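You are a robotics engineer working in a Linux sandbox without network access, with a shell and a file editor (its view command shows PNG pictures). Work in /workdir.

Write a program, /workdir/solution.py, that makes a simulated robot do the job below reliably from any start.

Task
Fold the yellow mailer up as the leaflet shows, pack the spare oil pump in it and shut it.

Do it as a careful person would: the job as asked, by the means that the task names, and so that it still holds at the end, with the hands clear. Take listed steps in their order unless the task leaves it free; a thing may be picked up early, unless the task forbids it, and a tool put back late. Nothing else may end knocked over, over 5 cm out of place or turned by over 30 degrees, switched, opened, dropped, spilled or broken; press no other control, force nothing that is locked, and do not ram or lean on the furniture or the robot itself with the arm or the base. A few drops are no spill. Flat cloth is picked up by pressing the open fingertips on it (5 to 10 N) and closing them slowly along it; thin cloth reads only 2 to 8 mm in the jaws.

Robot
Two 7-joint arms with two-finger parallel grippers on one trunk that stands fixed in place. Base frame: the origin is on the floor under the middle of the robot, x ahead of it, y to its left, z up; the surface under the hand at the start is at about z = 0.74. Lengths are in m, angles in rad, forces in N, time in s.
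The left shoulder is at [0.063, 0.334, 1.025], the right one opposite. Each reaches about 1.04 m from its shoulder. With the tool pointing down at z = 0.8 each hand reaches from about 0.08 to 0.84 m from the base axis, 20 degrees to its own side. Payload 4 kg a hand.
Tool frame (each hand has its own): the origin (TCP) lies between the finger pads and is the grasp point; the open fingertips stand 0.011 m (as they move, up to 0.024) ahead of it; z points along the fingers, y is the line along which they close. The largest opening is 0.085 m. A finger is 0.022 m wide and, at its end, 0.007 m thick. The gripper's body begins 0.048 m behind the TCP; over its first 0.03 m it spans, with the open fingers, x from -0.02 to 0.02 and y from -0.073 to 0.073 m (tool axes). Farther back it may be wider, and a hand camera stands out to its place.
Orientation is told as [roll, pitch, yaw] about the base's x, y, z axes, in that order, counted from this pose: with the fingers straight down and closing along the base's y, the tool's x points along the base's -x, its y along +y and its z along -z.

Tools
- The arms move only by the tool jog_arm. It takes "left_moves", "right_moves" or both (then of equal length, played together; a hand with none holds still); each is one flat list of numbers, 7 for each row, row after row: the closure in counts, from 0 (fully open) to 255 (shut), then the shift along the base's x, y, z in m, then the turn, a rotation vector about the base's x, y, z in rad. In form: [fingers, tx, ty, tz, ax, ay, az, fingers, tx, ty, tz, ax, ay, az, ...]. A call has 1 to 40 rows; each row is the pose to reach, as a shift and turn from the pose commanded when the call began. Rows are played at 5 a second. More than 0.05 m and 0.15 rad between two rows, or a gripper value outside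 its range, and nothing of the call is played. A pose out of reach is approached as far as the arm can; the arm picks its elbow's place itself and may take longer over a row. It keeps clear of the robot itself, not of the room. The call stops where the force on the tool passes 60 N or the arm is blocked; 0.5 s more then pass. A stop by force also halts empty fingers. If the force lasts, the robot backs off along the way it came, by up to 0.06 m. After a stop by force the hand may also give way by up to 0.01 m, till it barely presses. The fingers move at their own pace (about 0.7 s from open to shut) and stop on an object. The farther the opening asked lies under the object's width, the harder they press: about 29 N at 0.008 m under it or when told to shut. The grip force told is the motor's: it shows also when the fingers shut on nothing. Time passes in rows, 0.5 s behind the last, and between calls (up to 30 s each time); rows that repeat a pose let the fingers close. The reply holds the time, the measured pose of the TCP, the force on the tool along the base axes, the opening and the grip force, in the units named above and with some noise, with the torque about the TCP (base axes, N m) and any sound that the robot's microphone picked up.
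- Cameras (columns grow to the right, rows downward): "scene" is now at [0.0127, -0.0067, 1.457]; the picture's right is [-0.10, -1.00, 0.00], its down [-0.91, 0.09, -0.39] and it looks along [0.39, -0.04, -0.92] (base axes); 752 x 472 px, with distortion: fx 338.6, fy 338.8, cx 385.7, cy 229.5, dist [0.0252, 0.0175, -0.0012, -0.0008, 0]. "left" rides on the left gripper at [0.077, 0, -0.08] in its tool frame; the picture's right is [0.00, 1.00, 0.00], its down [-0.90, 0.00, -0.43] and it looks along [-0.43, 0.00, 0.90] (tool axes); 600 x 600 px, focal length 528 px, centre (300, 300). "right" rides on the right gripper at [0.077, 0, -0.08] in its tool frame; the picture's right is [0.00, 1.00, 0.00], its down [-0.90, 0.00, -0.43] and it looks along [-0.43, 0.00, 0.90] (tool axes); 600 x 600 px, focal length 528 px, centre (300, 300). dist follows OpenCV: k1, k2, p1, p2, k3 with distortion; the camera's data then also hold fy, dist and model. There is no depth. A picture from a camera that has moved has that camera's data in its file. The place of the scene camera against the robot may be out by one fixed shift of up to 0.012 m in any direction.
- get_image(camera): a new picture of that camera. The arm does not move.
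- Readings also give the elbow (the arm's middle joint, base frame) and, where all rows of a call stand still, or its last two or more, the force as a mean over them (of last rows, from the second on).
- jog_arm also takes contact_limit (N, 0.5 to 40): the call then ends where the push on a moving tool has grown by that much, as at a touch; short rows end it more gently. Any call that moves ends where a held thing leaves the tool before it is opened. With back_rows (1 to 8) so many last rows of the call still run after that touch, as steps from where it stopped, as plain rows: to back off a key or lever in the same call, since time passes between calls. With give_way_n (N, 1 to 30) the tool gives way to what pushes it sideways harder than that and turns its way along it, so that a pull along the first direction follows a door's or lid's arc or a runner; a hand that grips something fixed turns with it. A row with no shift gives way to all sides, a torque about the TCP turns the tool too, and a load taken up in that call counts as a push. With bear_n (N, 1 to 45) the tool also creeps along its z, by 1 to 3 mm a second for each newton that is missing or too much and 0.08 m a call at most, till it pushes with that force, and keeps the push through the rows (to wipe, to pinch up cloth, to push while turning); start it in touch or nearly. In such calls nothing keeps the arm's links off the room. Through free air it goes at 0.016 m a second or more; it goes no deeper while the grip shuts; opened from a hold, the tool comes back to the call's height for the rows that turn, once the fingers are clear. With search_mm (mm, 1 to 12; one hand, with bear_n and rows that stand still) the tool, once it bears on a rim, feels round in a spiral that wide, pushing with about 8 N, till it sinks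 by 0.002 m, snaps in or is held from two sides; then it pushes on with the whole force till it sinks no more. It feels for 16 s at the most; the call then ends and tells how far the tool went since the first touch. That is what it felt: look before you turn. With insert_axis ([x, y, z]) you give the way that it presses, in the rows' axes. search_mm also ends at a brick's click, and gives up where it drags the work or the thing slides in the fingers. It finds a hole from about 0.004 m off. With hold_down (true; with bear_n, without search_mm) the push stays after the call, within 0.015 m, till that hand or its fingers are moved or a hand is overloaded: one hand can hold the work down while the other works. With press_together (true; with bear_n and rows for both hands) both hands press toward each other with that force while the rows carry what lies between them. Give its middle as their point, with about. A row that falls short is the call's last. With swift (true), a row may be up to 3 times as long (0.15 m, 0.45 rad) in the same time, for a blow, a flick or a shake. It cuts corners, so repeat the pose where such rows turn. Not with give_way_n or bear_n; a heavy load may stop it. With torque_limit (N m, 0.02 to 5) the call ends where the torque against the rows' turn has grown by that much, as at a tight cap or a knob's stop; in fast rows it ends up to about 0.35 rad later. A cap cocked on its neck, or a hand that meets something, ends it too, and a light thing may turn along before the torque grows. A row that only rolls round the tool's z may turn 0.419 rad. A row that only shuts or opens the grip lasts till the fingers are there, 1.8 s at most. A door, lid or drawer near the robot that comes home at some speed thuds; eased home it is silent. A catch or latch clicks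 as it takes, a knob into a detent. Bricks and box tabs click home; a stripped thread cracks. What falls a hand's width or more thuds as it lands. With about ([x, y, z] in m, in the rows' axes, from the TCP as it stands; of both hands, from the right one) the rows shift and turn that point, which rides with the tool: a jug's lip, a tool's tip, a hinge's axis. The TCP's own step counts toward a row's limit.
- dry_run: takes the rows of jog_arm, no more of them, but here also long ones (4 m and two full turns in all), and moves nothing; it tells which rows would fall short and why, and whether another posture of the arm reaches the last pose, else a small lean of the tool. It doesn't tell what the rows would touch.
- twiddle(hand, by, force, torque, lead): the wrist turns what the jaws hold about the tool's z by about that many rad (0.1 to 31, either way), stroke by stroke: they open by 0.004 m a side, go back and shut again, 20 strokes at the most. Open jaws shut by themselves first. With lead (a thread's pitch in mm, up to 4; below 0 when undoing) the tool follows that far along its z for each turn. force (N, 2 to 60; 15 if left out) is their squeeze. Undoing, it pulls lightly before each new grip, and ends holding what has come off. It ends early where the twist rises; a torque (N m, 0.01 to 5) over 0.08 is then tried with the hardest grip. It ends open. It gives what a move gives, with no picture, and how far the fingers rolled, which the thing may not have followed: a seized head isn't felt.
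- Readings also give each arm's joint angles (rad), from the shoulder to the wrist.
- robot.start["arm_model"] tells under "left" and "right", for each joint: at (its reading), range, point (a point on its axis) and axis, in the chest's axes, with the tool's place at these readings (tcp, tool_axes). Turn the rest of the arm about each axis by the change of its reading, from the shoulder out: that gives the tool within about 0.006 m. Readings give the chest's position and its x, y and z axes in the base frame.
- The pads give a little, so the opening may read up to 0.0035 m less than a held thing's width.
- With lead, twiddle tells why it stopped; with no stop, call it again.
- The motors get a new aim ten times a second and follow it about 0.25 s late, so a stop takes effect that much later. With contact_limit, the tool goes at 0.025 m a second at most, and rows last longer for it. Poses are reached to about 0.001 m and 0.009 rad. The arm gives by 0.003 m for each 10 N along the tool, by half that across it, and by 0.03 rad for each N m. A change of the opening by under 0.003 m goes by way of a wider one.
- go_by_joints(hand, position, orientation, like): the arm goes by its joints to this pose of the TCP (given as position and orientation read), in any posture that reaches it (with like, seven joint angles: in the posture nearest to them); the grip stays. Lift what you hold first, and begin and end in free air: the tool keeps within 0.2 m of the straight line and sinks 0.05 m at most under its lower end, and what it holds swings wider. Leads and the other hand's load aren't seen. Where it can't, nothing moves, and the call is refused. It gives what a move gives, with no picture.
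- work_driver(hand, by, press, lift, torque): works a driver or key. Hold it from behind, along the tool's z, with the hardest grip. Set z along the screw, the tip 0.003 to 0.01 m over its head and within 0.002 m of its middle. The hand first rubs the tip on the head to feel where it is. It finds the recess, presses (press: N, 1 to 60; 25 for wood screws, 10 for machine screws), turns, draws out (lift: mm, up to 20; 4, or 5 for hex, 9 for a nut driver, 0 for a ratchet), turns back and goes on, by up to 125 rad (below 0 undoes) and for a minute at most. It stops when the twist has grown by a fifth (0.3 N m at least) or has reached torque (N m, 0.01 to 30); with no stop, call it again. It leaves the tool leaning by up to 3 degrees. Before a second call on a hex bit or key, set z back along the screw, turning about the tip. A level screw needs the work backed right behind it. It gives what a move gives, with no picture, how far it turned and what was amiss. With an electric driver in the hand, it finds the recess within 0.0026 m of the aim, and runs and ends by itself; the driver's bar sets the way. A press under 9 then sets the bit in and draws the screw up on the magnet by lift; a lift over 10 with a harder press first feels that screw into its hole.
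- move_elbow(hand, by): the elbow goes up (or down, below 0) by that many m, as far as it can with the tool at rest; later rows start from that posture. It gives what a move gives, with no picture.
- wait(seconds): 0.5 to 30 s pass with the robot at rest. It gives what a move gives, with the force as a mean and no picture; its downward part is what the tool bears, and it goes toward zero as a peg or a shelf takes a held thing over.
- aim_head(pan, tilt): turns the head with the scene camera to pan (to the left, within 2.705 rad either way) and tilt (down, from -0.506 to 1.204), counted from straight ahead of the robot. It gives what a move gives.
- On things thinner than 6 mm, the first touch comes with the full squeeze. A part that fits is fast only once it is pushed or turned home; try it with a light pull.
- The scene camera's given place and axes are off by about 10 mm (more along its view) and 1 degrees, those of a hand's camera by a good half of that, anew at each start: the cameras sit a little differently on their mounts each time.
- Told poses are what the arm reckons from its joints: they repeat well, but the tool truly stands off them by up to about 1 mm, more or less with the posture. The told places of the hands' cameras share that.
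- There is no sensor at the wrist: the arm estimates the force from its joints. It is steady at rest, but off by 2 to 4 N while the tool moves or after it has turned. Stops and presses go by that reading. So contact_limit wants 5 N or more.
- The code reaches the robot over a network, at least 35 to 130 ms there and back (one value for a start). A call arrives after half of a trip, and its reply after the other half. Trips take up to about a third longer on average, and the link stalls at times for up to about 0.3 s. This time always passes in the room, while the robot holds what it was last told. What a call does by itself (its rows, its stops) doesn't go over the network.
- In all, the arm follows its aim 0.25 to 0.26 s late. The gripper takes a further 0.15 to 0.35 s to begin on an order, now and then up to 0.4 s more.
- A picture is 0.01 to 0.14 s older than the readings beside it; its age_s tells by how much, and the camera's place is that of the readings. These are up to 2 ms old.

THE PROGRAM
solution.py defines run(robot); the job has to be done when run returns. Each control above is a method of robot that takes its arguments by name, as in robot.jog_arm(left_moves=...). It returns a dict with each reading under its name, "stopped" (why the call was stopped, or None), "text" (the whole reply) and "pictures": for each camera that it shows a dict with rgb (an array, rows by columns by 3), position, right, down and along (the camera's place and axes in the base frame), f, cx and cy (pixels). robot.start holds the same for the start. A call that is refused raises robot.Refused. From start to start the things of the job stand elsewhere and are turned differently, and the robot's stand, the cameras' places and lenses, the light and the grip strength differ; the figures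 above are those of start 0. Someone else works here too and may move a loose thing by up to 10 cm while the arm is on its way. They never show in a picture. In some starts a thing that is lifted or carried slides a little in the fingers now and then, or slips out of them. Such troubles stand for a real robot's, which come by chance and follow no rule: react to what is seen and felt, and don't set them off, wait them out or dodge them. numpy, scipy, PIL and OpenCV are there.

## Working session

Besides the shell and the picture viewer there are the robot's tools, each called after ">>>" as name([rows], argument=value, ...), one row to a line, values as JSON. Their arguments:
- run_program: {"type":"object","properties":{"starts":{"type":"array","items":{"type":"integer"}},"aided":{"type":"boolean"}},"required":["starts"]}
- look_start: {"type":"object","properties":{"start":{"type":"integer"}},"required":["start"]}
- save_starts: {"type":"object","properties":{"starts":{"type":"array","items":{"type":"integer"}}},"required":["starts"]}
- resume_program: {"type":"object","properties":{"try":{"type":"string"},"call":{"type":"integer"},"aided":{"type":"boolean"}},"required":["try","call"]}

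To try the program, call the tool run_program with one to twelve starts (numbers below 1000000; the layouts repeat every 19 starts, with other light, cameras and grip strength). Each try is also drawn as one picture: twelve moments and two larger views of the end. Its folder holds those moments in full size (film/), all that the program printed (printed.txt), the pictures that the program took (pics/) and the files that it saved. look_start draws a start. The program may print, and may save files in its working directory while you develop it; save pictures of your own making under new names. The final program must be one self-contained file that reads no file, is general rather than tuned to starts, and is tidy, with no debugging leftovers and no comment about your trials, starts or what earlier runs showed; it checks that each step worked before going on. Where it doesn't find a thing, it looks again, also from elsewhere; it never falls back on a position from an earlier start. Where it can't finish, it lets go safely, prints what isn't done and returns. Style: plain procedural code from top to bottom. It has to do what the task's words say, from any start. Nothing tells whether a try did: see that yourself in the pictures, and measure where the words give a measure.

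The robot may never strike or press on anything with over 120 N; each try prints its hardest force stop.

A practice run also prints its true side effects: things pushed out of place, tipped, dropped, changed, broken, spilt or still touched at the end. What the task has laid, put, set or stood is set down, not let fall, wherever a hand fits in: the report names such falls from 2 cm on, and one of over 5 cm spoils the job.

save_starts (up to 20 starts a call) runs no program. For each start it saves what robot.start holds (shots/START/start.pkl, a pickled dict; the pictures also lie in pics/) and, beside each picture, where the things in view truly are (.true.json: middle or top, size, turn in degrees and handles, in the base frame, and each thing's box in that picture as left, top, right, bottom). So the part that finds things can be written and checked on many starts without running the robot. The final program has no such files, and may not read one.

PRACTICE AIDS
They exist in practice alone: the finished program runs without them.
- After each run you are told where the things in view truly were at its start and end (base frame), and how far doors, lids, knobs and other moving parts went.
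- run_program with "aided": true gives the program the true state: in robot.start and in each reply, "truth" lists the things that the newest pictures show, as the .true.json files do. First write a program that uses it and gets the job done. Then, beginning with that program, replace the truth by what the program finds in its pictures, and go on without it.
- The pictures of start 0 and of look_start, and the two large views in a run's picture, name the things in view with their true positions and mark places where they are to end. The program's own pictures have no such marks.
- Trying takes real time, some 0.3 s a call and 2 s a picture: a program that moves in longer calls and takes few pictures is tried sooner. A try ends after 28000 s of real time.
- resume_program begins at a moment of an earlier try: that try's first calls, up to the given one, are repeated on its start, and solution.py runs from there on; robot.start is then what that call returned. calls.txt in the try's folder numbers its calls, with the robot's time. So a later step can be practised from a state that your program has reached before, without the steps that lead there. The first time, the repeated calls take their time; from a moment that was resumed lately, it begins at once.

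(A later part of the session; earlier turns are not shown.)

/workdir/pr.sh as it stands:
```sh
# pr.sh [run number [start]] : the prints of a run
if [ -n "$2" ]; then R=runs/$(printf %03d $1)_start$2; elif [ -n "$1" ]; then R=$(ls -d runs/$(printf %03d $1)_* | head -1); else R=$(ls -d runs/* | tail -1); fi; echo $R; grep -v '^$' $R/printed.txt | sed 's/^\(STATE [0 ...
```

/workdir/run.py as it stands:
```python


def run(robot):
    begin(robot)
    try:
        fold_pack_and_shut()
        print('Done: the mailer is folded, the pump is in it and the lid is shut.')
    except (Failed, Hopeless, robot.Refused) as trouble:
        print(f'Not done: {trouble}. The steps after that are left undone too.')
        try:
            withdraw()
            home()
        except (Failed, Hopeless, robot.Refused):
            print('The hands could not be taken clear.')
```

>>> resume_program(try="060_start24", call=233, aided=true)

```text
start 24: the program ran to its end; ended at 672 s after 43 calls; force stops 0; side effects: none; picture: runs/066_start24/film.png
truly, at the start (base frame, m): yellow mailer middle [0.438, 0.119, 0.741], turned -78.0 degrees; spare oil pump middle [0.431, -0.166, 0.757], turned -113.0 degrees; yellow mailer inside top [0.442, 0.12, 0.743], turned -78.0 degrees; yellow mailer left back ear middle [0.495, 0.244, 0.741], turned to 0.0 degrees (shut 90.0, open 0.0); yellow mailer left outer wall middle [0.413, 0.232, 0.741], turned to -0.0 degrees (shut 90.0, open 0.0); yellow mailer left wall top middle [0.407, 0.263, 0.741], turned to 0.0 degrees (shut 90.0, open 0.0); yellow mailer left lid wing middle [0.581, 0.25, 0.741], turned to 0.0 degrees (shut 90.0, open 0.0); yellow mailer back wall middle [0.52, 0.137, 0.741], turned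 to -0.0 degrees (shut 90.0, open 0.0); yellow mailer left inner wall middle [0.4, 0.292, 0.741], turned to 0.0 degrees (shut 90.0, open 0.0); yellow mailer lid middle [0.601, 0.155, 0.741], turned to -0.0 degrees (shut 90.0, open 0.0); yellow mailer right inner wall middle [0.476, -0.054, 0.741], turned to 0.0 degrees (shut 90.0, open 0.0); yellow mailer left front ear middle [0.334, 0.209, 0.741], turned to -0.0 degrees (shut 90.0, open 0.0); yellow mailer right wall top middle [0.469, -0.024, 0.741], turned to 0.0 degrees (shut 90.0, open 0.0); yellow mailer front wall middle [0.356, 0.101, 0.741], turned to 0.0 degrees (shut 90.0, open 0.0); yellow mailer tuck flap middle [0.678, 0.172, 0.741], turned to -0.0 degrees (shut 90.0, open 0.0); yellow mailer right outer wall middle [0.463, 0.006, 0.741], turned to -0.0 degrees (shut 90.0, open 0.0)
truly, at the end (base frame, m): yellow mailer middle [0.449, 0.087, 0.741], turned 90.0 degrees; spare oil pump middle [0.449, -0.22, 0.757], turned -179.0 degrees; yellow mailer inside top [0.445, 0.087, 0.743], turned 90.0 degrees; yellow mailer left lid wing middle [0.389, -0.01, 0.853], turned to 0.3 degrees (shut 90.0, open 0.0); yellow mailer right lid wing middle [0.388, 0.184, 0.853], turned to 0.3 degrees (shut 90.0, open 0.0); yellow mailer tuck flap middle [0.392, 0.087, 0.929], turned to 14.4 degrees (shut 90.0, open 0.0); yellow mailer left wall top middle [0.45, 0.002, 0.796], turned to 92.6 degrees (shut 90.0, open 0.0); yellow mailer right inner wall middle [0.448, 0.264, 0.742], turned to 0.4 degrees (shut 90.0, open 0.0); yellow mailer right wall top middle [0.448, 0.234, 0.742], turned to -0.3 degrees (shut 90.0, open 0.0); yellow mailer left outer wall middle [0.45, -0.001, 0.769], turned to 89.5 degrees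 (shut 90.0, open 0.0); yellow mailer left back ear middle [0.417, 0.002, 0.769], turned to 89.5 degrees (shut 90.0, open 0.0); yellow mailer left inner wall middle [0.45, 0.006, 0.769], turned to 86.7 degrees (shut 90.0, open 0.0); yellow mailer right back ear middle [0.416, 0.173, 0.769], turned to 87.0 degrees (shut 90.0, open 0.0); yellow mailer left front ear middle [0.483, 0.002, 0.769], turned to 89.5 degrees (shut 90.0, open 0.0); yellow mailer right front ear middle [0.482, 0.173, 0.769], turned to 87.1 degrees (shut 90.0, open 0.0); yellow mailer right outer wall middle [0.449, 0.203, 0.742], turned to 0.4 degrees (shut 90.0, open 0.0)
truly, parts that move: yellow mailer left back ear turns from 90 (shut) to 0 (open) degrees: 0 at the start, 0 to 90.1 on the way, 89.5 at the end; yellow mailer left outer wall turns from 90 (shut) to 0 (open) degrees: -0 at the start, -0 to 90.5 on the way, 89.5 at the end; yellow mailer left wall top turns from 90 (shut) to 0 (open) degrees: 0 at the start, 0 to 98.1 on the way, 92.6 at the end; yellow mailer left lid wing turns from 90 (shut) to 0 (open) degrees: 0 at the start, 0 to 0.3 on the way, 0.3 at the end; yellow mailer back wall turns from 90 (shut) to 0 (open) degrees: -0 at the start, -0 to 87.8 on the way, 87.5 at the end; yellow mailer left inner wall turns from 90 (shut) to 0 (open) degrees: 0 at the start, 0 to 109.4 on the way, 86.7 at the end; yellow mailer lid turns from 90 (shut) to 0 (open) degrees: -0 at the start, -0 to 1.4 on the way, 0.6 at the end; yellow mailer right inner wall turns from 90 (shut) to 0 (open) degrees: 0 at the start, 0 to 0.4 on the way, 0.4 at the end
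```

```bash
cd /workdir; W=200 sh pr.sh
```

```text
runs/066_start24
 part #238 t=598 bw=87 fw=87 lfe=89 liw=100 low=89 lwt=73 lid=1 rbe=87 tf=14 | d [0.0, -0.3, -0.4] | L [3, 4, -6] R [0, -3, 3] r gap 15.5 f 6
 sprung #240 t=601 bw=86 lfe=88 liw=52 low=40 lwt=52 | d [0.1, 10.7, -0.0] | L [2, 4, -4] R [-2, -1, -3]
 out #246 t=612 | d [-0.0, 10.7, -0.0] | L [1, 2, -6] R [-1, -1, -1]
 fit #247 s q=0.99 [450.9 87.9 180.5] err [1.1, -0.1, -0.3]
folds {'right outer': 45}
False
== fold the right side #247 t=612
 fit #250 sl q=0.93 [450.4 88.8 180.5] err [0.7, 0.8, -0.5]
 fit #256 sr q=0.99 [451.4 88.2 180.5] err [1.6, 0.1, -0.4]
 before #256 t=626 lbe=88 rfe=87 | d [1.6, 0.1, -0.4] | L [10, -1, 23] R [0, -2, 1]
 gather #261 t=639 lbe=89 lfe=89 liw=55 low=87 lwt=57 | d [1.2, 0.3, -0.5] | L [9, 1, 22] R [-1, 2, 2]
 low #265 t=647 bw=88 liw=80 low=88 lwt=82 | d [1.1, -0.9, -0.5] | L [4, 2, -5] R [0, 0, -1]
 pinched #266 t=655 liw=109 low=90 lwt=71 | d [2.1, 0.9, 0.5] | L [4, 3, -6] R [-1, -1, 0] r gap 9.2 f 11
 TEXT #267 [('heard', 'click, click')]
 pressed #267 t=657 liw=100 lwt=80 | d [2.1, 0.9, 0.5] | L [4, 3, -5] R [3, 1, 17] r gap 9.2 f 37
 seat #271 t=664 lbe=90 lfe=90 liw=86 lwt=94 | d [2.1, 0.9, 0.5] | L [3, 4, -5] R [5, 4, 24]
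 end #275 t=672 lwt=93 | d [2.1, 1.1, -0.2] | L [4, 4, -7] R [-2, -1, -3]
 fit #276 s q=0.98 [450.7 87.3 180.8] err [1.5, 0.3, -0.4]
folds {'right outer': 90}
```

```bash
cd /workdir; ls; wc -l core.py vision.py steps.py run.py dev.py mk.py; cat mk.py; cat main.py; W=200 sh pr.sh 60 30 | grep -n STOPPED
```

```text
__pycache__
arm.py
bak
base.py
c1.py
chk.py
clr.py
core.py
dev.py
ed.py
fake.py
lay.py
main.py
mk.py
model.py
mont.py
over.py
pics
pr.sh
rect.py
run.py
runs
shots
sil.py
solution.py
start0
steps.py
t1.py
t2.py
t3.py
top.py
tr.py
v
vision.py
vt.py
  237 core.py
  273 vision.py
  752 steps.py
   14 run.py
  109 dev.py
   17 mk.py
 1402 total
"""mk.py [first final [run]] builds the dev program; mk.py final builds the clean one."""
import sys, glob, json, py_compile, re
a = sys.argv[1:]
parts = ''.join(open(f).read() for f in ('core.py', 'vision.py', 'steps.py'))
if a == ['final']:
    text = ''.join(l for l in parts.splitlines(True) if not l.rstrip().endswith('#D')) + open('run.py').read()
else:
    first, final = (int(a[0]), int(a[1])) if a else (0, 99)
    resume = None
    if len(a) > 2:
        R = glob.glob('runs/%03d_start%s' % (int(a[2]), a[3] if len(a) > 3 else '*'))[0]
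        for l in open(R + '/printed.txt'):
            if l.startswith('STATE %d ' % first):
                _, _, call, d = l.split(' ', 3); resume = int(call), json.loads(d)
        print('try', R[5:], 'call', resume[0])
    text = parts + open('dev.py').read() + 'FIRST, FINAL, RESUME = %r, %r, %r\n' % (first, final, resume) + open('main.py').read()
open('solution.py', 'w').write(text); py_compile.compile('solution.py', doraise=True)
def run(robot):
    begin(Proxy(robot)); restore(*RESUME); here(233, (449.7, 98.7, 180.2), 1, (0, 46))
    hand, holder = 'right', 'left'
    S.pose[hand] = leading(43, 55, 25, 46); S.pose[holder][2] -= 12
    let_go(holder)
    go({holder: up(S.pose[holder], 200) + vec(0, 60 * S.mirror, 0, 0, 0, 0, 0)}, 40)
    go({hand: [leading(42, 42, 17, 44), leading(45, 27, 8, 39)]}, 4, 4, hold=1)
    go({hand: [leading(52, 14, 0, 31), leading(56, 8, 0, 27)]}, 4, 4, hold=1)
    go({hand: [leading(83 - gap, 8, 0, gap) for gap in (23, 19, 15)]}, hold=3)
    log('part')
    go({hand: leading(50, 8, 0, 70)}, hold=3); go({hand: [leading(50, 100, 0, 70), leading(50, 100, 0, 0), leading(45, 50, 0, 0), leading(80, 50, 0, 0), leading(45, 50, 0, 0)]}, 40); log('sprung')
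    expect({'right outer': 50, 'right top': 52, 'right inner': 64, 'front': 88, 'back': 88})
    withdraw(); home(); log('out')
    DEPTH[0] = 1
    side = 'right'
    try:
        print(folded(75, 'right outer'))
        carry_out(f'fold the {side} side', lambda: fold_side(side), lambda: folded(75, f'{side} outer') and S.clicks, S.box_spot)
    except Exception as e: print(repr(e))
    print('\n' * 3000)
14: STOPPED #22 stopped in row 9 (right hand): the held thing left the tool; the commanded pose is now the measured one
21: STOPPED #41 stopped in row 6 (right hand): the force on the tool changed by as much as was asked; the commanded pose now l
27: STOPPED #54 stopped in row 22 (right hand): the force on the tool passed its limit at 60 N (the readings are from after th
138: STOPPED #328 stopped in row 6 (right hand): the force on the tool changed by as much as was asked; the commanded pose now l
```

```bash
cd /workdir; cat core.py; cat run.py; cat dev.py
```

```text
import re

import numpy as np
import cv2
from types import SimpleNamespace
from scipy.ndimage import map_coordinates
from scipy.spatial import cKDTree
from scipy.spatial.transform import Rotation

HANDS = ('left', 'right')
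DOWN = np.diag([-1.0, 1.0, -1.0])
SHOULDERS = {'left': (62, 335, 1025), 'right': (62, -335, 1025)}
UPPER_ARM, FOREARM, WRIST_TO_TCP = 420.5, 314.5, 309.5
PUMP_SQUEEZE = 20
S = SimpleNamespace()


class Failed(Exception):
    """A step did not work; it may be tried again."""


class Hopeless(Exception):
    """The job cannot be finished safely."""


def vec(*x):
    return np.array(x, float)


def rot(v):
    """Rotation matrix of a rotation vector in degrees."""
    return Rotation.from_rotvec(np.radians(v)).as_matrix()


def cos(a):
    return np.cos(np.radians(a))


def sin(a):
    return np.sin(np.radians(a))


def wrap(a):
    return (a + 180) % 360 - 180


# ---------------------------------------------------------------- arms
# A pose is [x, y, z of the TCP, lean towards x, lean towards y, yaw, opening].

def axes(pose):
    return rot([-pose[4], pose[3], 0]) @ rot([0, 0, pose[5]]) @ DOWN


def tip_reach(gap):
    """How far the fingertips stand ahead of the TCP."""
    return np.sqrt(57.5 ** 2 - (gap / 2 - 5.5) ** 2) - 33.2


def counts(gap):
    return round(float(np.interp(gap, [0, 5.5, 8.4, 18.5, 35.3, 52.3, 68.4, 85.2], [255, 240, 230, 200, 150, 100, 50, 0])))


def measured(hand):
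    turn = Rotation.from_euler('xyz', S.reply[hand + '_orientation']).as_matrix()
    up = turn[:, 2]
    lean = up[:2] / max(np.hypot(*up[:2]), 1e-9) * np.degrees(np.arccos(min(up[2], 1)))
    twist = rot([lean[1], -lean[0], 0]) @ turn
    yaw = np.degrees(np.arctan2(twist[1, 0], twist[0, 0]))
    near = S.pose[hand][5]
    place = 1000 * vec(*S.reply[hand + '_position']) - vec(0, 0, S.table)
    return vec(*place, *lean, near + wrap(yaw - near), 1000 * S.reply[hand + '_finger_gap'])


def at(tip, lean=(0, 0), yaw=0, gap=0, off=(0, 0, 0)):
    """Pose with the point `off` (tool axes, from between the fingertips) at `tip`; all in the mailer's frame."""
    turn = rot([0, 0, S.frame[2]]) @ np.diag([1, S.mirror, 1])
    pose = vec(0, 0, 0, *(turn @ vec(*lean, 0))[:2], (S.frame[2] + S.mirror * yaw) % 360, gap)
    point = vec(off[0], S.mirror * off[1], off[2] + tip_reach(gap))
    pose[:3] = vec(*S.frame[:2], 0) + turn @ vec(*tip) - axes(pose) @ point
    return pose


def move(ways, step=25, turn=7, hold=0, carrying=False, **options):
    """Takes each hand of `ways` through its poses, the hands keeping pace with each other."""
    ways = {hand: np.atleast_2d(way) for hand, way in ways.items()}
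    rows = {hand: [S.pose[hand]] for hand in ways}
    for k in range(max(map(len, ways.values()))):
        goals = {hand: way[min(k, len(way) - 1)] for hand, way in ways.items()}
        spans = [goals[hand] - rows[hand][-1] for hand in ways]
        n = max(max(np.linalg.norm(d[:3]) / step, np.linalg.norm(d[3:6]) / turn, 1) for d in spans)
        for hand in ways:
            rows[hand] += list(np.linspace(rows[hand][-1], goals[hand], int(np.ceil(n)) + 1)[1:])
    rows = {hand: r[1:] + r[-1:] * hold for hand, r in rows.items()}
    slips = 0
    while any(rows.values()):
        n = 40
        for hand, r in rows.items():
            far = [k for k, pose in enumerate(r[:n]) if np.linalg.norm(pose[3:6] - S.pose[hand][3:6]) > 165]
            n = min([n] + far)
        call = {}
        for hand, r in rows.items():
            back = axes(S.pose[hand]).T
            call[hand + '_moves'] = [float(x) for pose in r[:n] for x in (
                counts(pose[6]), *(pose[:3] - S.pose[hand][:3]) / 1000,
                *Rotation.from_matrix(axes(pose) @ back).as_rotvec())]
        note(S.robot.jog_arm(**call, **options))
        stop = S.reply['stopped']
        if stop:
            # A stop relaxes both hands, so one that was only holding has to take up its pose again.
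            count = max(map(len, rows.values()))
            rows = {hand: rows.get(hand, [S.pose[hand]] * count) for hand in HANDS}
            S.pose = {hand: opened(measured(hand), S.pose[hand][6]) for hand in HANDS}
            slips += 1
            if carrying or 'left the tool' not in stop or slips > 4:
                return False
            n = int(re.search(r'row (\d+)', stop)[1]) - 1
        else:
            S.pose.update({hand: r[:n][-1] for hand, r in rows.items()})
        rows = {hand: r[n:] for hand, r in rows.items()}
    return True


def go(ways, step=25, turn=7, **options):
    """A move that has to go through."""
    if not move(ways, step, turn, **options):
        raise stop_reason()


def stop_reason():
    return (Hopeless if 'blocked' in S.reply['stopped'] else Failed)('a move was stopped: ' + S.reply['stopped'])


def wrist(hand, pose):
    """From the shoulder to the wrist."""
    return drawn_back(pose, WRIST_TO_TCP)[:3] + vec(0, 0, S.table) - SHOULDERS[hand]


def within_reach(hand, pose):
    """The pose, leaning towards the shoulder as far as the arm needs."""
    for _ in range(8):
        arm = wrist(hand, pose)
        if np.linalg.norm(arm) > UPPER_ARM + FOREARM - 35:
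            pose = pose - 3 * vec(0, 0, 0, *arm[:2], 0, 0) / np.hypot(*arm[:2])
    return pose


def posture(hand, pose, elbow_in):
    """Joint angles for a pose, with the wrist unwound and the elbow up or turned inwards, away from the room."""
    side = 1 if hand == 'right' else -1
    x, y, z = arm = wrist(hand, pose)
    bend = np.arccos(np.clip((arm @ arm - UPPER_ARM ** 2 - FOREARM ** 2) / (2 * UPPER_ARM * FOREARM), -1, 1))
    pitch = np.arctan2(np.hypot(x, y), z) - np.arctan2(FOREARM * np.sin(bend), UPPER_ARM + FOREARM * np.cos(bend))
    upper = rot(-side * elbow_in * arm / np.linalg.norm(arm)) @ Rotation.from_euler('ZY', [np.arctan2(y, x), pitch]).as_matrix()
    lower = upper @ rot([0, np.degrees(bend), 0])
    shoulder, end = (Rotation.from_matrix(turn).as_euler('ZYZ') for turn in (upper, lower.T @ axes(pose) * [-1, -1, 1]))
    if abs(shoulder[2]) > np.pi / 2:
        shoulder = shoulder * [1, -1, 1] - np.pi * np.sign(shoulder) * [1, 0, 1]
    return (vec(*shoulder, bend, *end) * [side, 1, -side, 1, -side, 1, -side]).tolist()


def swing(hand, pose, elbow_in=0):
    """To a pose in free air by the joints."""
    turn = Rotation.from_matrix(axes(pose) @ DOWN).as_euler('xyz')
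    place = (pose[:3] + vec(0, 0, S.table)) / 1000
    like = posture(hand, pose, elbow_in)
    try:
        note(S.robot.go_by_joints(hand=hand, position=place.tolist(), orientation=turn.tolist(), like=like))
    except S.robot.Refused:
        print('   REFUSED', hand, np.round(pose))  #D
        go({hand: [raised(S.pose[hand], 260), raised(pose, 260), pose]}, 40)
        return
    if S.reply['stopped']:
        S.pose = {hand: opened(measured(hand), S.pose[hand][6]) for hand in HANDS}
        raise stop_reason()
    S.pose[hand] = opened(pose, S.pose[hand][6])


def note(reply):
    """Keeps the newest readings and counts the clicks heard; a row that fell short counts as a stop."""
    S.reply = {**S.reply, **reply}
    S.clicks += str(reply.get('heard')).count('click')
    for key in reply:
        if 'out of reach' in key:
            S.reply['stopped'] = f'{key}: {reply[key]}'
    return reply


def wait(seconds):
    note(S.robot.wait(seconds=seconds))


def begin(robot):
    S.robot, S.reply, S.table, S.mirror, S.pose = robot, dict(robot.start), 740.0, 1, {}
    S.frame, S.mounts, S.clicks = vec(450, 130, 0), np.zeros(18), 0
    S.angles = S.expected = dict.fromkeys(PANELS, 0.0)
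    for hand in HANDS:
        wound = S.reply[hand + '_joint angles'][6] * (-1 if hand == 'left' else 1)
        S.pose[hand] = vec(0, 0, 0, 0, 0, 180 + np.degrees(wound), 0)
        S.pose[hand] = measured(hand)


def raised(pose, z):
    """The pose lifted to at least z, and nearly upright."""
    return vec(*pose[:2], max(z, pose[2]), *pose[3:5] * min(1, 25 / max(np.hypot(*pose[3:5]), 1)), *pose[5:])


def drawn_back(pose, by):
    return pose - by * vec(*axes(pose)[:, 2], 0, 0, 0, 0)


def up(pose, by):
    return pose + vec(0, 0, by, 0, 0, 0, 0)


def opened(pose, gap):
    return vec(*pose[:6], gap)


def rest_pose(hand):
    return vec(430, 380 if hand == 'left' else -200, 290, 0, 0, 180, 0)


def against(point, normal, lean=(0, 0), yaw=0):
    """Pose whose shut fingertips just touch the plane through `point` that faces along `normal`."""
    pose = at(point, lean, yaw)
    out = rot([0, 0, S.frame[2]]) @ (vec(*normal) * [1, S.mirror, 1])
    x, y, z = -out @ axes(pose)
    bulge = max(8 * abs(x) + 6.5 * abs(y) + 3 * np.hypot(x, z) - 3 * z, 7.5 * abs(x) + 12.5 * abs(y) - 6 * z)
    return pose + bulge * vec(*out, 0, 0, 0, 0)


def on_card(u, v, lean=(0, 0), yaw=0):
    return against((u, v, 3), (0, 0, 1), lean, yaw)


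def force(hand):
    return vec(*S.reply[hand + '_wrist_force'])


def run(robot):
    begin(robot)
    try:
        fold_pack_and_shut()
        print('Done: the mailer is folded, the pump is in it and the lid is shut.')
    except (Failed, Hopeless, robot.Refused) as trouble:
        print(f'Not done: {trouble}. The steps after that are left undone too.')
        try:
            withdraw()
            home()
        except (Failed, Hopeless, robot.Refused):
            print('The hands could not be taken clear.')


# ---- dev
import json, time
TR = {}; LAST = {}; CALLS = [0]; CUR = [0]; NEW = [{}]
class Proxy:
    def __init__(s, r): s.r = r; s.start = r.start; s.Refused = r.Refused
    def __getattr__(s, n):
        f = getattr(s.r, n)
        def call(**k):
            CALLS[0] += 1
            r = f(**k)
            if 'truth' in r:
                NEW[0] = {t['name'].replace('yellow mailer ', ''): t for t in r['truth']}; TR.update(NEW[0])
            if r.get('stopped'): print('   STOPPED #%d' % CALLS[0], r['stopped'][:110])
            if 'left_position' in r:
                extra = [(k, v) for k, v in r.items() if k.split('_')[0] not in HANDS and 'joints allow' not in k and k not in ('text', 'truth', 'pictures', 'arm_model', 'stopped', 'clock', 'chest position', 'chest axes', 'head pan, tilt') and 'mean' not in k and not k.startswith('stopped')]
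                extra = [e for e in extra if 'hardest' not in e[0] and 'stops so far' not in e[0]]
                if extra: print('   TEXT #%d' % CALLS[0], extra)
            return r
        return call
def short(n): return ''.join(w[0] for w in n.split()) if n != 'lid' else 'lid'
def tip_of(h, off=(0, 0, 0)):
    p = measured(h); q = p[:3] + axes(p) @ (vec(*off) + vec(0, 0, tip_reach(p[6]))) - vec(*S.frame[:2], 0)
    return np.round(rot([0, 0, -S.frame[2]]) @ q, 1).tolist()
def fm(h): return np.round(rot([0, 0, -S.frame[2]]) @ force(h)).astype(int).tolist()
def frame_error():
    f = true_frame()
    return f is not None and np.round([*(rot([0, 0, -S.frame[2]])[:2, :2] @ (f[:2] - S.frame[:2])), wrap(f[2] - S.frame[2])], 1).tolist()
def log(tag=''):
    cur = NEW[0]
    s = ' '.join('%s=%.0f' % (short(n), t['now']) for n, t in sorted(cur.items()) if 'now' in t and abs(t['now'] - LAST.get(n, 0)) > 0.7)
    LAST.update({n: t['now'] for n, t in cur.items() if 'now' in t and abs(t['now'] - LAST.get(n, 0)) > 0.7})
    m = cur.get('yellow mailer')
    print(' %-8s #%d t=%.0f' % (tag, CALLS[0], S.reply['clock']), s, '| d', frame_error(), 'tilt %s' % m['tilt'] if m and m['tilt'] else '', '| L', fm('left'), 'R', fm('right'), *['%s gap %.1f f %.0f' % (h[0], 1000 * S.reply[h + '_finger_gap'], S.reply[h + '_grip_force']) for h in HANDS if S.reply[h + '_finger_gap'] > 0.001 and S.reply[h + '_grip_force'] > 1])
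def true_frame():
    T = NEW[0]
    if 'yellow mailer' not in T: return None
    m = T['yellow mailer']; c = [m['centre']]; ang = [m['yaw'] + 90]
    P = {n: vec(*T[n]['pivot']) for n in ('left outer wall', 'right outer wall', 'front wall', 'back wall') if n in T}
    for a, b in (('left outer wall', 'right outer wall'), ('front wall', 'back wall')):
        if a in P and b in P: c.append((P[a] + P[b]) / 2)
    for a, b in (('left inner wall', 'right inner wall'), ('left wall top', 'right wall top'), ('left outer wall', 'right outer wall')):
        if a in T and b in T:
            d = vec(*T[a]['pivot']) - vec(*T[b]['pivot']); ang.append(np.degrees(np.arctan2(-d[0], d[1])))
    return vec(*1000 * np.mean(c, 0)[:2], ang[0] + np.mean([wrap(a - ang[0]) for a in ang]))
def true_pump():
    t = TR.get('spare oil pump')
    return t and ([round(1000 * x) for x in t['centre']], t['yaw'], t['tilt'])
def pic(c): return S.robot.get_image(camera=c)
_fit = fit
def fit(views, *a):
    t = time.process_time(); q = _fit(views, *a)
    print('   fit #%d' % CALLS[0], ''.join(v.camera[0] for v in views), 'q=%.2f' % q, np.round(S.frame, 1), 'err', frame_error(), 'doubt', np.round(S.doubt, 1), 'z %.1f' % S.table, 'cpu %.1f' % (time.process_time() - t))
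    return q
def stage(what): print('== %s  #%d t=%.0f' % (what, CALLS[0], S.reply['clock']))
def dump():
    d = {k: np.round(getattr(S, k), 3).tolist() for k in ('frame', 'mounts', 'table', 'flat_spot', 'box_spot', 'behind', 'right_end', 'mirror') if hasattr(S, k)}
    d['angles'] = {k: round(float(a), 1) for k, a in S.expected.items() if a}; d['pose'] = {h: np.round(S.pose[h], 2).tolist() for h in HANDS}
    print('STATE', CUR[0], CALLS[0], json.dumps(d))
def restore(call, d):
    CALLS[0] = call
    for k, v in d.items():
        if k == 'angles': expect(v)
        elif k == 'pose': S.pose = {h: vec(*p) for h, p in v.items()}
        else: setattr(S, k, vec(*v) if isinstance(v, list) else v)
def joints(): print('   J', S.reply['left_joint angles'], S.reply['right_joint angles'], 'elbows', S.reply['left_elbow'], S.reply['right_elbow'])
DEPTH = [0]
def staged(f):
    def g(*a, **k):
        if DEPTH[0]: return f(*a, **k)
        CUR[0] += 1
        if FIRST <= CUR[0] <= FINAL:
            dump(); DEPTH[0] = 1; f(*a, **k); DEPTH[0] = 0
    return g
find_blank, survey_table, carry_out, put_in_place = map(staged, (find_blank, survey_table, carry_out, put_in_place))
def run(robot):
    begin(Proxy(robot)); CUR[0] = -1; S.flat_spot = S.box_spot = vec(0, 0, 0)
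    try:
        if RESUME: restore(*RESUME)
        fold_pack_and_shut()
        CUR[0] = FINAL + 1; dump()
        print('DONE', S.reply['clock'])
    except Exception:
        import traceback; t = traceback.format_exc(); print(t.splitlines()[-1] if 'Failed' in t.splitlines()[-1] or 'Hopeless' in t.splitlines()[-1] else t[-700:]); joints(); log('exc')
    finally: print('\n' * 3000)
_move = move
def move(ways, *a, **k):
    ok = _move(ways, *a, **k)
    for h in ways:
        d = measured(h) - S.pose[h]
        if np.linalg.norm(d[3:6]) > 2.5 or np.linalg.norm(d[:3]) > 4 + 1.2 * np.linalg.norm(force(h)):
            print('   DRIFT #%d' % CALLS[0], h, np.round(d, 1), np.round(S.pose[h], 1), S.reply[h + '_joint angles'])
    return ok
def here(call, frame=None, mirror=None, gaps=(0, 0)):
    CALLS[0] = call
    if frame is not None: S.frame = vec(*frame)
    if mirror: S.mirror = mirror
    for h, g in zip(HANDS, gaps):
        S.pose[h][5] = 180; S.pose[h] = opened(measured(h), g)
def detail(tag, h='right'):
    pic('scene'); T = NEW[0]; s = 'left' if h == 'right' else 'right'; o = 'right' if h == 'right' else 'left'
    f = true_frame()
    if f is None: f = S.frame
    def loc(p): return np.round((rot([0, 0, -f[2]]) @ (1000 * vec(*p) - vec(*f[:2], 740))) * [1, S.mirror, 1], 1).tolist()
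    p = measured(h); tip = p[:3] + axes(p) @ vec(0, 0, tip_reach(p[6])) + vec(0, 0, S.table)
    print(' %-8s #%d' % (tag, CALLS[0]), *['%.1f' % T.get(f'{s} {n}', {}).get('now', np.nan) for n in ('outer wall', 'wall top', 'inner wall', 'front ear', 'back ear')],
          'z', *[round(1000 * T[n]['pivot'][2] - 740) if n in T else '-' for n in (f'{s} outer wall', f'{o} outer wall', 'front wall', 'back wall')],
          'fw/bw', *['%.1f' % T.get(n, {}).get('now', np.nan) for n in ('front wall', 'back wall')], 'tip', loc(tip / 1000), 'gap %.1f f %.0f' % (p[6], S.reply[h + '_grip_force']), fm(h))
```

```bash
cd /workdir; cat steps.py | head -400
```

```text
# ---------------------------------------------------------------- moves that many steps share

def other(hand):
    return HANDS[1 - HANDS.index(hand)]


def work_with(hand):
    """Lets v point towards this hand's side of the mailer, and returns the other hand."""
    S.mirror = 1 if hand == 'right' else -1
    return other(hand)


def expect(angles):
    """Notes the angles that creases should now rest at; every look starts from them."""
    S.angles = S.expected = {**S.expected, **angles}


def home():
    """Both hands up and out of the scene camera's way, with shut fingers."""
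    away = [hand for hand in HANDS if np.abs(S.pose[hand] - rest_pose(hand)).max() > 1]
    if away:
        clear = {hand: within_reach(hand, raised(S.pose[hand], 260)) for hand in away}
        go({hand: [pose, opened(pose, 0)] for hand, pose in clear.items()}, 40)
    for hand in away:
        swing(hand, rest_pose(hand))


def arrive(hand, hover, elbow_in=0):
    """Swings a hand to its pose over the mailer and makes sure that the mailer has stayed where it was."""
    before = S.frame
    swing(hand, hover, elbow_in)
    locate(hand)
    if np.hypot(*(S.frame - before)[:2]) > 20 or abs(wrap(S.frame[2] - before[2])) > 10:
        raise Failed('the mailer has moved')


def press(touches, newtons):
    """Presses fingertips down at poses where they just touch."""
    go({hand: [up(pose, 30), up(pose, 6)] for hand, pose in touches.items()}, hold=2)
    free = {hand: force(hand)[2] for hand in touches}
    depth = {hand: newtons / 2.0 for hand in touches}
    for _ in range(3):
        go({hand: up(touches[hand], -depth[hand]) for hand in touches}, 5, hold=2)
        missing = {hand: newtons - force(hand)[2] + free[hand] for hand in touches}
        if max(map(abs, missing.values())) < 3:
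            return
        depth = {hand: depth[hand] + np.clip(missing[hand] / 1.6, -6, 6) for hand in touches}


def hold_down(hand, spot, newtons, height=90):
    """Holds the card to the table with shut fingertips; `spot` is u, v, lean and yaw."""
    arrive(hand, up(on_card(*spot), height))
    press({hand: on_card(*spot)}, newtons)


def let_go(*hands):
    goals = {hand: vec(*up(measured(hand), 25)[:3], *S.pose[hand][3:]) for hand in hands}
    move(goals, 8) or go(goals, 8)


def withdraw():
    """Lets go of whatever is held or pressed and backs both hands out along their fingers."""
    if holds_pump():
        move({'right': vec(*S.pose['right'][:2], 25, *S.pose['right'][3:])}, 4, carrying=True, contact_limit=7)
    for hand in HANDS:
        now = measured(hand)
        if now[2] < 250:
            loose = opened(now, now[6] + 20 * (now[6] - S.pose[hand][6] > 2))
            for pose in (loose, drawn_back(loose, 15), drawn_back(loose, 80)):
                move({hand: pose}, 12, hold=1)


def flap_pose(hinge, outward, d, z, lean, yaw, gap):
    """Pose whose outer pad ends d beyond a crease and z over the table, leaning outward."""
    e = vec(cos(outward), sin(outward))
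    side = np.sign(e @ vec(-sin(yaw), cos(yaw)))
    return at((*(vec(*hinge) + d * e), z), lean * e, yaw, gap, (0, side * gap / 2, 0))


def flick_up(hand, hinge, outward, length, yaw):
    """Raises a flat flap by pushing on its edge while the other hand holds the blank down."""
    def pad(d, z):
        return flap_pose(hinge, outward, d, z, 6, yaw, 52)
    holder = other(hand)
    go({hand: [pad(length + 6, 80), pad(length + 6, 50)]}, 40, hold=1)
    locate(hand)
    go({hand: [pad(length + 6, z) for z in (10, 5, 1, -2.5)]}, hold=2)
    floor = np.clip(measured(hand)[2] - pad(0, 0)[2], -2.5, 2) - 1.2
    log('floor %.1f' % (floor + 1.2))  #D
    held = S.pose[holder]
    brace = held + 5 * vec(cos(S.frame[2] + S.mirror * outward), sin(S.frame[2] + S.mirror * outward), 0, 0, 0, 0, 0)
    way = [pad(length - push, floor) for push in (0, 5, 9, 11)]
    way += [pad((length - 11) * cos(a), (length - 3) * sin(a)) for a in (4, 9, 15, 22, 29, 36, 43, 50)]
    go({holder: brace, hand: way}, 30)
    log('flick')  #D
    go({holder: held, hand: [pad(length - 11, 0.7 * length), pad(length + 12, 0.65 * length)]}, 5)
    log('rest')  #D


def under_flap(hinge, outward, length, yaw, angle, depth=12, gap=52):
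    """Pose whose outer pad carries a flap at this angle, reaching `depth` past its edge."""
    slope = max(angle, 65)
    d = length * cos(angle) + 1.5 * sin(angle) - depth * cos(slope)
    z = 1.5 + length * sin(angle) - 1.5 * cos(angle) - depth * sin(slope)
    return flap_pose(hinge, outward, d, z, 25, yaw, gap)


# ---------------------------------------------------------------- finding things and making room

def overlook(hand, out, z, lean, camera_inside=False):
    """A look at the mailer from the hand's own side, with the hand `out` beside its middle."""
    side = 1 if hand == 'left' else -1
    middle = shape(numbers())[0].mean(0)
    yaw = 180 + 90 * side * (-1 if camera_inside else 1)
    swing(hand, vec(middle[0], middle[1] + side * out, z, 0, side * lean, yaw, 0))
    return look(hand)


def find_blank():
    """Finds the blank with the head, and sets the head's camera right by the closer view of a hand."""
    home()
    for pan, tilt in ((0.15, 1.05), (0.4, 0.95), (-0.15, 0.95)):
        note(S.robot.aim_head(pan=pan, tilt=tilt))
        S.mounts = np.zeros(18)
        views = look('scene')
        search(views[0])
        if fit(views, spread(10, mounts=['scene'])) < 0.6:
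            continue
        closer = overlook('left' if S.frame[1] > 20 else 'right', 100, 290, 0)
        fit(closer, spread(30), (60, 40, 25, 15, 8, 5))
        home()
        if fit(closer + views, spread(10, mounts=['scene']), (50, 30, 15, 8, 5, 3, 3)) > 0.5:
            return
    raise Failed('the blank is not to be found')


def feel_table():
    """Finds the table's height by pressing lightly on the blank with each hand."""
    heights = []
    for hand in HANDS:
        hold_down(hand, (0, 0, (0, 0), 180 - S.frame[2]), 10)
        heights.append(measured(hand)[2] - tip_reach(0) - 2.6)
        home()
    print('heights', np.round(heights, 2))  #D
    S.table += np.mean(heights)


def calibrate():
    """Works out how the three cameras sit on their mounts from looks at the flat blank."""
    feel_table()
    views = []
    for hand in HANDS:
        views += overlook(hand, 100, 280, 0) + overlook(hand, 45, 280, 25, True) + overlook(hand, 230, 150, 25)
        home()
    views += look('scene')
    before = S.frame, S.mounts
    if fit(views, spread(15, mounts=CAMERAS), (25, 15, 8, 5, 3, 2, 1.5, 1.5, 1.5)) < 0.7:
        S.frame, S.mounts = before
        raise Failed('the looks at the blank do not agree')


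def pick_spots(near_edge):
    """The mailer's frame while it is mostly flat, and once it is a box."""
    S.flat_spot = vec(min(max(450, near_edge + 100), S.behind - 230), 130, 60)
    S.box_spot = vec(min(max(445, near_edge + 80), S.behind - 175), np.clip(S.right_end + 530, 100, 150), 180)


def survey_table():
    """Picks the places to work at, between the table's near edge and what stands behind the blank."""
    view = locate()[0]
    rows, columns = np.indices(view.table.shape)
    x, y = on_level(view, np.c_[columns.ravel(), rows.ravel()], 0).T.reshape(2, *rows.shape)
    own = cv2.dilate(silhouette(view, numbers()), np.ones((11, 11))) | cv2.dilate(np.uint8(view.red), np.ones((75, 75)))
    blocked = cv2.morphologyEx(np.uint8(~view.table & (own == 0)), cv2.MORPH_OPEN, np.ones((5, 5))) > 0
    band = blocked & (y > -130) & (y < 430)
    near_edge = x[band & (x < S.frame[0])].max(initial=200)
    S.behind = x[band & (x > S.frame[0])].min(initial=900)
    S.right_end = y[blocked & (abs(x - near_edge - 140) < 70) & (y < -130)].max(initial=-600)
    pick_spots(near_edge)
    print('room', np.round([near_edge, S.behind, S.right_end]), np.round(S.flat_spot), np.round(S.box_spot))  #D


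def slide_path(turn):
    """The frames that the blank passes on its way to the spot while it turns by so much."""
    pivot = vec(20, 0, 0)
    start = vec(*S.frame[:2], 0) + rot([0, 0, S.frame[2]]) @ pivot
    goal = vec(*S.flat_spot[:2], 0) + rot([0, 0, S.flat_spot[2]]) @ pivot
    for f in np.linspace(0, 1, 16):
        outline = (SAMPLES[:, 1:4] - pivot) @ rot([0, 0, -S.frame[2] - f * turn])
        centre = start + min(1, 3 * f) * (goal - start)
        if f:
            centre[0] = min(centre[0], S.behind - 20 - outline[:, 0].max())
        yield centre, outline + centre


def find_pump():
    """Where the pump lies, as the head sees it or else as the right hand does from a few places."""
    pump = see_pump(look('scene')[0])
    for y in (-150, 50, -330):
        if pump is None:
            swing('right', vec(S.flat_spot[0] + 50, y, 300, 0, 0, 180, 0))
            pump = see_pump(look('right')[0])
    if pump is None:
        raise Failed('the pump is not to be found')
    return pump


def pump_grip(place, yaw, z=9):
    """The hand across a pump at this place, leaning a little so as to clear the lid."""
    mailer, S.frame = S.frame, place - vec(0, 0, 90)
    pose = at((0, 0, z), (-5, 0), yaw, 34)
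    S.frame = mailer
    return pose


def pump_below(pump, yaw, height):
    """Where the pump lies as the open hand sees it from this height over it."""
    go({'right': opened(drawn_back(pump_grip(pump, yaw), height), 70)}, 15, hold=2)
    seen = see_pump(look('right')[0])
    print('pump', np.round(pump), seen if seen is None else np.round(seen), true_pump())  #D
    if seen is None:
        raise Failed('the pump is no longer in view')
    return vec(*seen[:2], pump[2] + (seen[2] - pump[2] + 90) % 180 - 90)


def take_pump(heading):
    """Grips the pump so that it can be put down along this heading; returns the yaw of the grip."""
    S.mirror = 1
    pump = find_pump()
    pump[2] = heading + (pump[2] - heading + 90) % 180 - 90
    yaw = min((90, 270), key=lambda yaw: abs(wrap(pump[2] + yaw - 270)) + abs(wrap(heading + yaw - 270)))
    swing('right', drawn_back(pump_grip(pump, yaw), 110))
    for height in (110, 110, 50):
        before, pump = pump, pump_below(pump, yaw, height)
    if np.hypot(*(pump - before)[:2]) > 15:
        raise Failed('the pump has moved')
    go({'right': opened(pump_grip(pump, yaw), 70)}, 15)
    go({'right': opened(pump_grip(pump, yaw), PUMP_SQUEEZE)}, hold=3)
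    if not holds_pump():
        raise Failed('the fingers missed the pump')
    return yaw


def holds_pump():
    return S.pose['right'][6] == PUMP_SQUEEZE and 26 < measured('right')[6] < 42


def carry_pump(way):
    if not move({'right': [opened(pose, PUMP_SQUEEZE) for pose in way]}, 20, 5, carrying=True) or not holds_pump():
        raise Failed('the pump slipped out of the fingers')


def set_pump_down(pose, gap):
    """Lowers the pump until the surface takes it, lets go and draws the hand out."""
    move({'right': opened(drawn_back(pose, -5), PUMP_SQUEEZE)}, 4, carrying=True, contact_limit=7)
    log('down %.1f' % (measured('right') - pose)[2])  #D
    loose = opened(drawn_back(measured('right'), 1), gap)
    go({'right': loose}, hold=3)
    go({'right': drawn_back(loose, 200)})


def pump_in_the_way():
    """How far to the right the pump must lie, if it does not yet, for the blank and the hands to pass."""
    swept = [outline[:, 1].min() for _, outline in slide_path(wrap(S.flat_spot[2] - S.frame[2]))]
    limit = min(S.flat_spot[1] - 275, S.box_spot[1] - 275, min(swept) - 15)
    pump = find_pump()
    return limit if pump[1] + 55 * abs(sin(pump[2])) + 17 * abs(cos(pump[2])) > limit else None


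def park_pump():
    limit = pump_in_the_way()
    if limit is not None:
        yaw = take_pump(0)
        put = pump_grip(vec(S.flat_spot[0], max(limit - 45, S.right_end + 45), 0), yaw)
        carry_pump([up(S.pose['right'], 25), up(put, 25), up(put, 18)])
        set_pump_down(put, 60)


def slide_blank():
    """Slides and turns the blank under one fingertip of each hand."""
    left = wrap(S.flat_spot[2] - S.frame[2])
    stroke = np.clip(1.2 * left + 3 * np.sign(left), -90, 90)
    ways = {hand: [] for hand in HANDS}
    mailer = S.frame
    for k, (centre, _) in enumerate(list(slide_path(stroke / 1.2))):
        for hand, side in zip(HANDS, (1, -1)):
            S.frame = vec(*(centre + rot([0, 0, stroke * (k / 15 - 0.5)]) @ vec(0, 95 * side, 0))[:2], 0)
            inward = SHOULDERS[hand][:2] - S.frame[:2]
            lean = inward / np.hypot(*inward) * np.clip((np.hypot(*inward) - 480) / 9, -5, 25) + vec(0, 8 * side)
            ways[hand].append(on_card(0, 0, lean, 180 + stroke * (k / 15 - 0.5)))
    S.frame = mailer
    for hand in HANDS:
        swing(hand, up(ways[hand][0], 100))
    view = look('scene')[0]
    if (silhouette(view, numbers()) & view.table).sum() > 0.12 * silhouette(view, numbers()).sum():
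        raise Failed('the blank has moved')
    press({hand: way[0] for hand, way in ways.items()}, 12)
    go({hand: way + S.pose[hand] - way[0] for hand, way in ways.items()}, 8, 4, hold=1)
    let_go(*HANDS)


def turn_box(spot):
    """Takes the mailer by its front wall and slides it to the spot."""
    def grip(gap):
        return at((-57.5, -28, 28), (-3, 0), 90, gap)
    S.mirror = 1
    arrive('right', up(grip(0), 120))
    go({'right': [up(grip(45), 60), grip(45)]}, 15)
    go({'right': grip(0)}, hold=3)
    if not 1.5 < measured('right')[6] < 6:
        raise Failed('the fingers missed the front wall')
    way = []
    for S.frame in np.linspace(S.frame, (*spot[:2], S.frame[2] + wrap(spot[2] - S.frame[2])), 21):
        way.append(grip(0))
    go({'right': way}, 10, 4, hold=1)
    go({'right': grip(45)}, hold=2)
    go({'right': up(grip(45), 80)})


def lies_at(spot, within=20):
    return np.hypot(*(S.frame - spot)[:2]) < within and abs(wrap(S.frame[2] - spot[2])) < within / 3


# ---------------------------------------------------------------- front and back wall

def fold_front_wall():
    S.mirror = 1
    crease = (-56.5, -30), 180
    hold_down('left', (25, -30, (28, 0), 90), 28)
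    swing('right', flap_pose(*crease, 61, 90, 6, 90, 52))
    flick_up('right', *crease, 54.8, 90)
    crease = (-56.5, 35), 180
    go({'right': [flap_pose(*crease, 67, 30, 25, 90, 52), flap_pose(*crease, 60, 3.5, 25, 90, 52)]}, 10)
    go({'right': [under_flap(*crease, 54.8, 90, a) for a in np.arange(17, 158, 5)]})
    log('157')  #D
    wait(9)
    go({'right': [under_flap(*crease, 54.8, 90, a) for a in np.arange(150, 74, -5)]})
    go({'right': drawn_back(S.pose['right'], 50)})
    let_go('left')
    expect({'front': 87, 'left front ear': -14, 'right front ear': -14})


def raise_back_wall():
    """Lifts the tuck flap, grips it and pulls lid and back wall up by it, keeping them taut."""
    def grip(chord, radius):
        along = 65 + 0.36 * chord
        tip = vec(56.5, -30, 1.5) + radius * vec(cos(chord), 0, sin(chord)) + 28 * vec(cos(along), 0, sin(along))
        return at(tip, (90 - along, 0), 90)
    S.mirror = 1
    crease = (220.5, -30), 0
    hold_down('right', (160, -30, (-30, -15), 0), 28, 120)
    swing('left', flap_pose(*crease, 56, 90, 6, 90, 52))
    flick_up('left', *crease, 50, 90)
    expect({'tuck': 30})
    go({'left': [flap_pose(*crease, 62, 30, 25, 90, 52), flap_pose(*crease, 55, 3.5, 25, 90, 52)]}, 10)
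    go({'left': [under_flap(*crease, 50, 90, *x) for x in np.linspace((15, 11, 52), (65, 22, 14), 11)]}, 3)
    go({'left': grip(0, 164)}, 2, hold=4)
    log('grip')  #D
    if not 1.5 < measured('left')[6] < 6:
        raise Failed('the fingers missed the tuck flap')
    let_go('right')
    hold = on_card(14, -30, (-34, -15), 0)
    go({'right': [up(S.pose['right'], 40), up(hold, 65)]})
    press({'right': hold}, 28)
    go({'left': [grip(a, 164 + min(8, a / 2)) for a in np.arange(5, 111, 5)]}, carrying=True)
    wait(8)
    log('pulled')  #D
    go({'left': [grip(a, 164) for a in np.arange(105, 64, -5)]})
    loose = opened(S.pose['left'], 50)
    go({'left': loose}, hold=3)
    go({'left': drawn_back(loose, 50)})
    let_go('right')
    expect({'back': 56, 'lid': 1.5, 'tuck': 14})


def set_back_wall():
    """Pushes the back wall far past upright, so that it springs back to about upright."""
    def behind(angle, off=0, v=-65):
        point = vec(56.5, v, 1.5) + 43 * vec(cos(angle), 0, sin(angle)) + (1.5 + off) * vec(sin(angle), 0, -cos(angle))
        return at(point, (np.interp(angle, [55, 90, 150], [54, 22, 0]), 0), 180, 0, (-11, 0, 0))
    S.mirror = 1
    hold_down('right', (-10, -170, (-20, -22), 135), 32, 120)
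    locate('right')
    first = min(55, S.angles['back'] - 3)
    swing('left', up(behind(first, 8, 200), 100))
    go({'left': [behind(first, 8, 200), behind(first, 8)]}, 15)
    go({'left': [behind(a) for a in np.linspace(first + 4, 159, 21)]})
    log('159')  #D
    wait(9)
    go({'left': [behind(a) for a in np.arange(150, 69, -5)]})
    go({'left': S.pose['left'] + 60 * vec(cos(S.frame[2]), sin(S.frame[2]), 0.5, 0, 0, 0, 0)})
    let_go('right')
    expect({'back': 86, 'left back ear': -12, 'right back ear': -12})


# ---------------------------------------------------------------- ears and side walls

def hold_base(holder):
```

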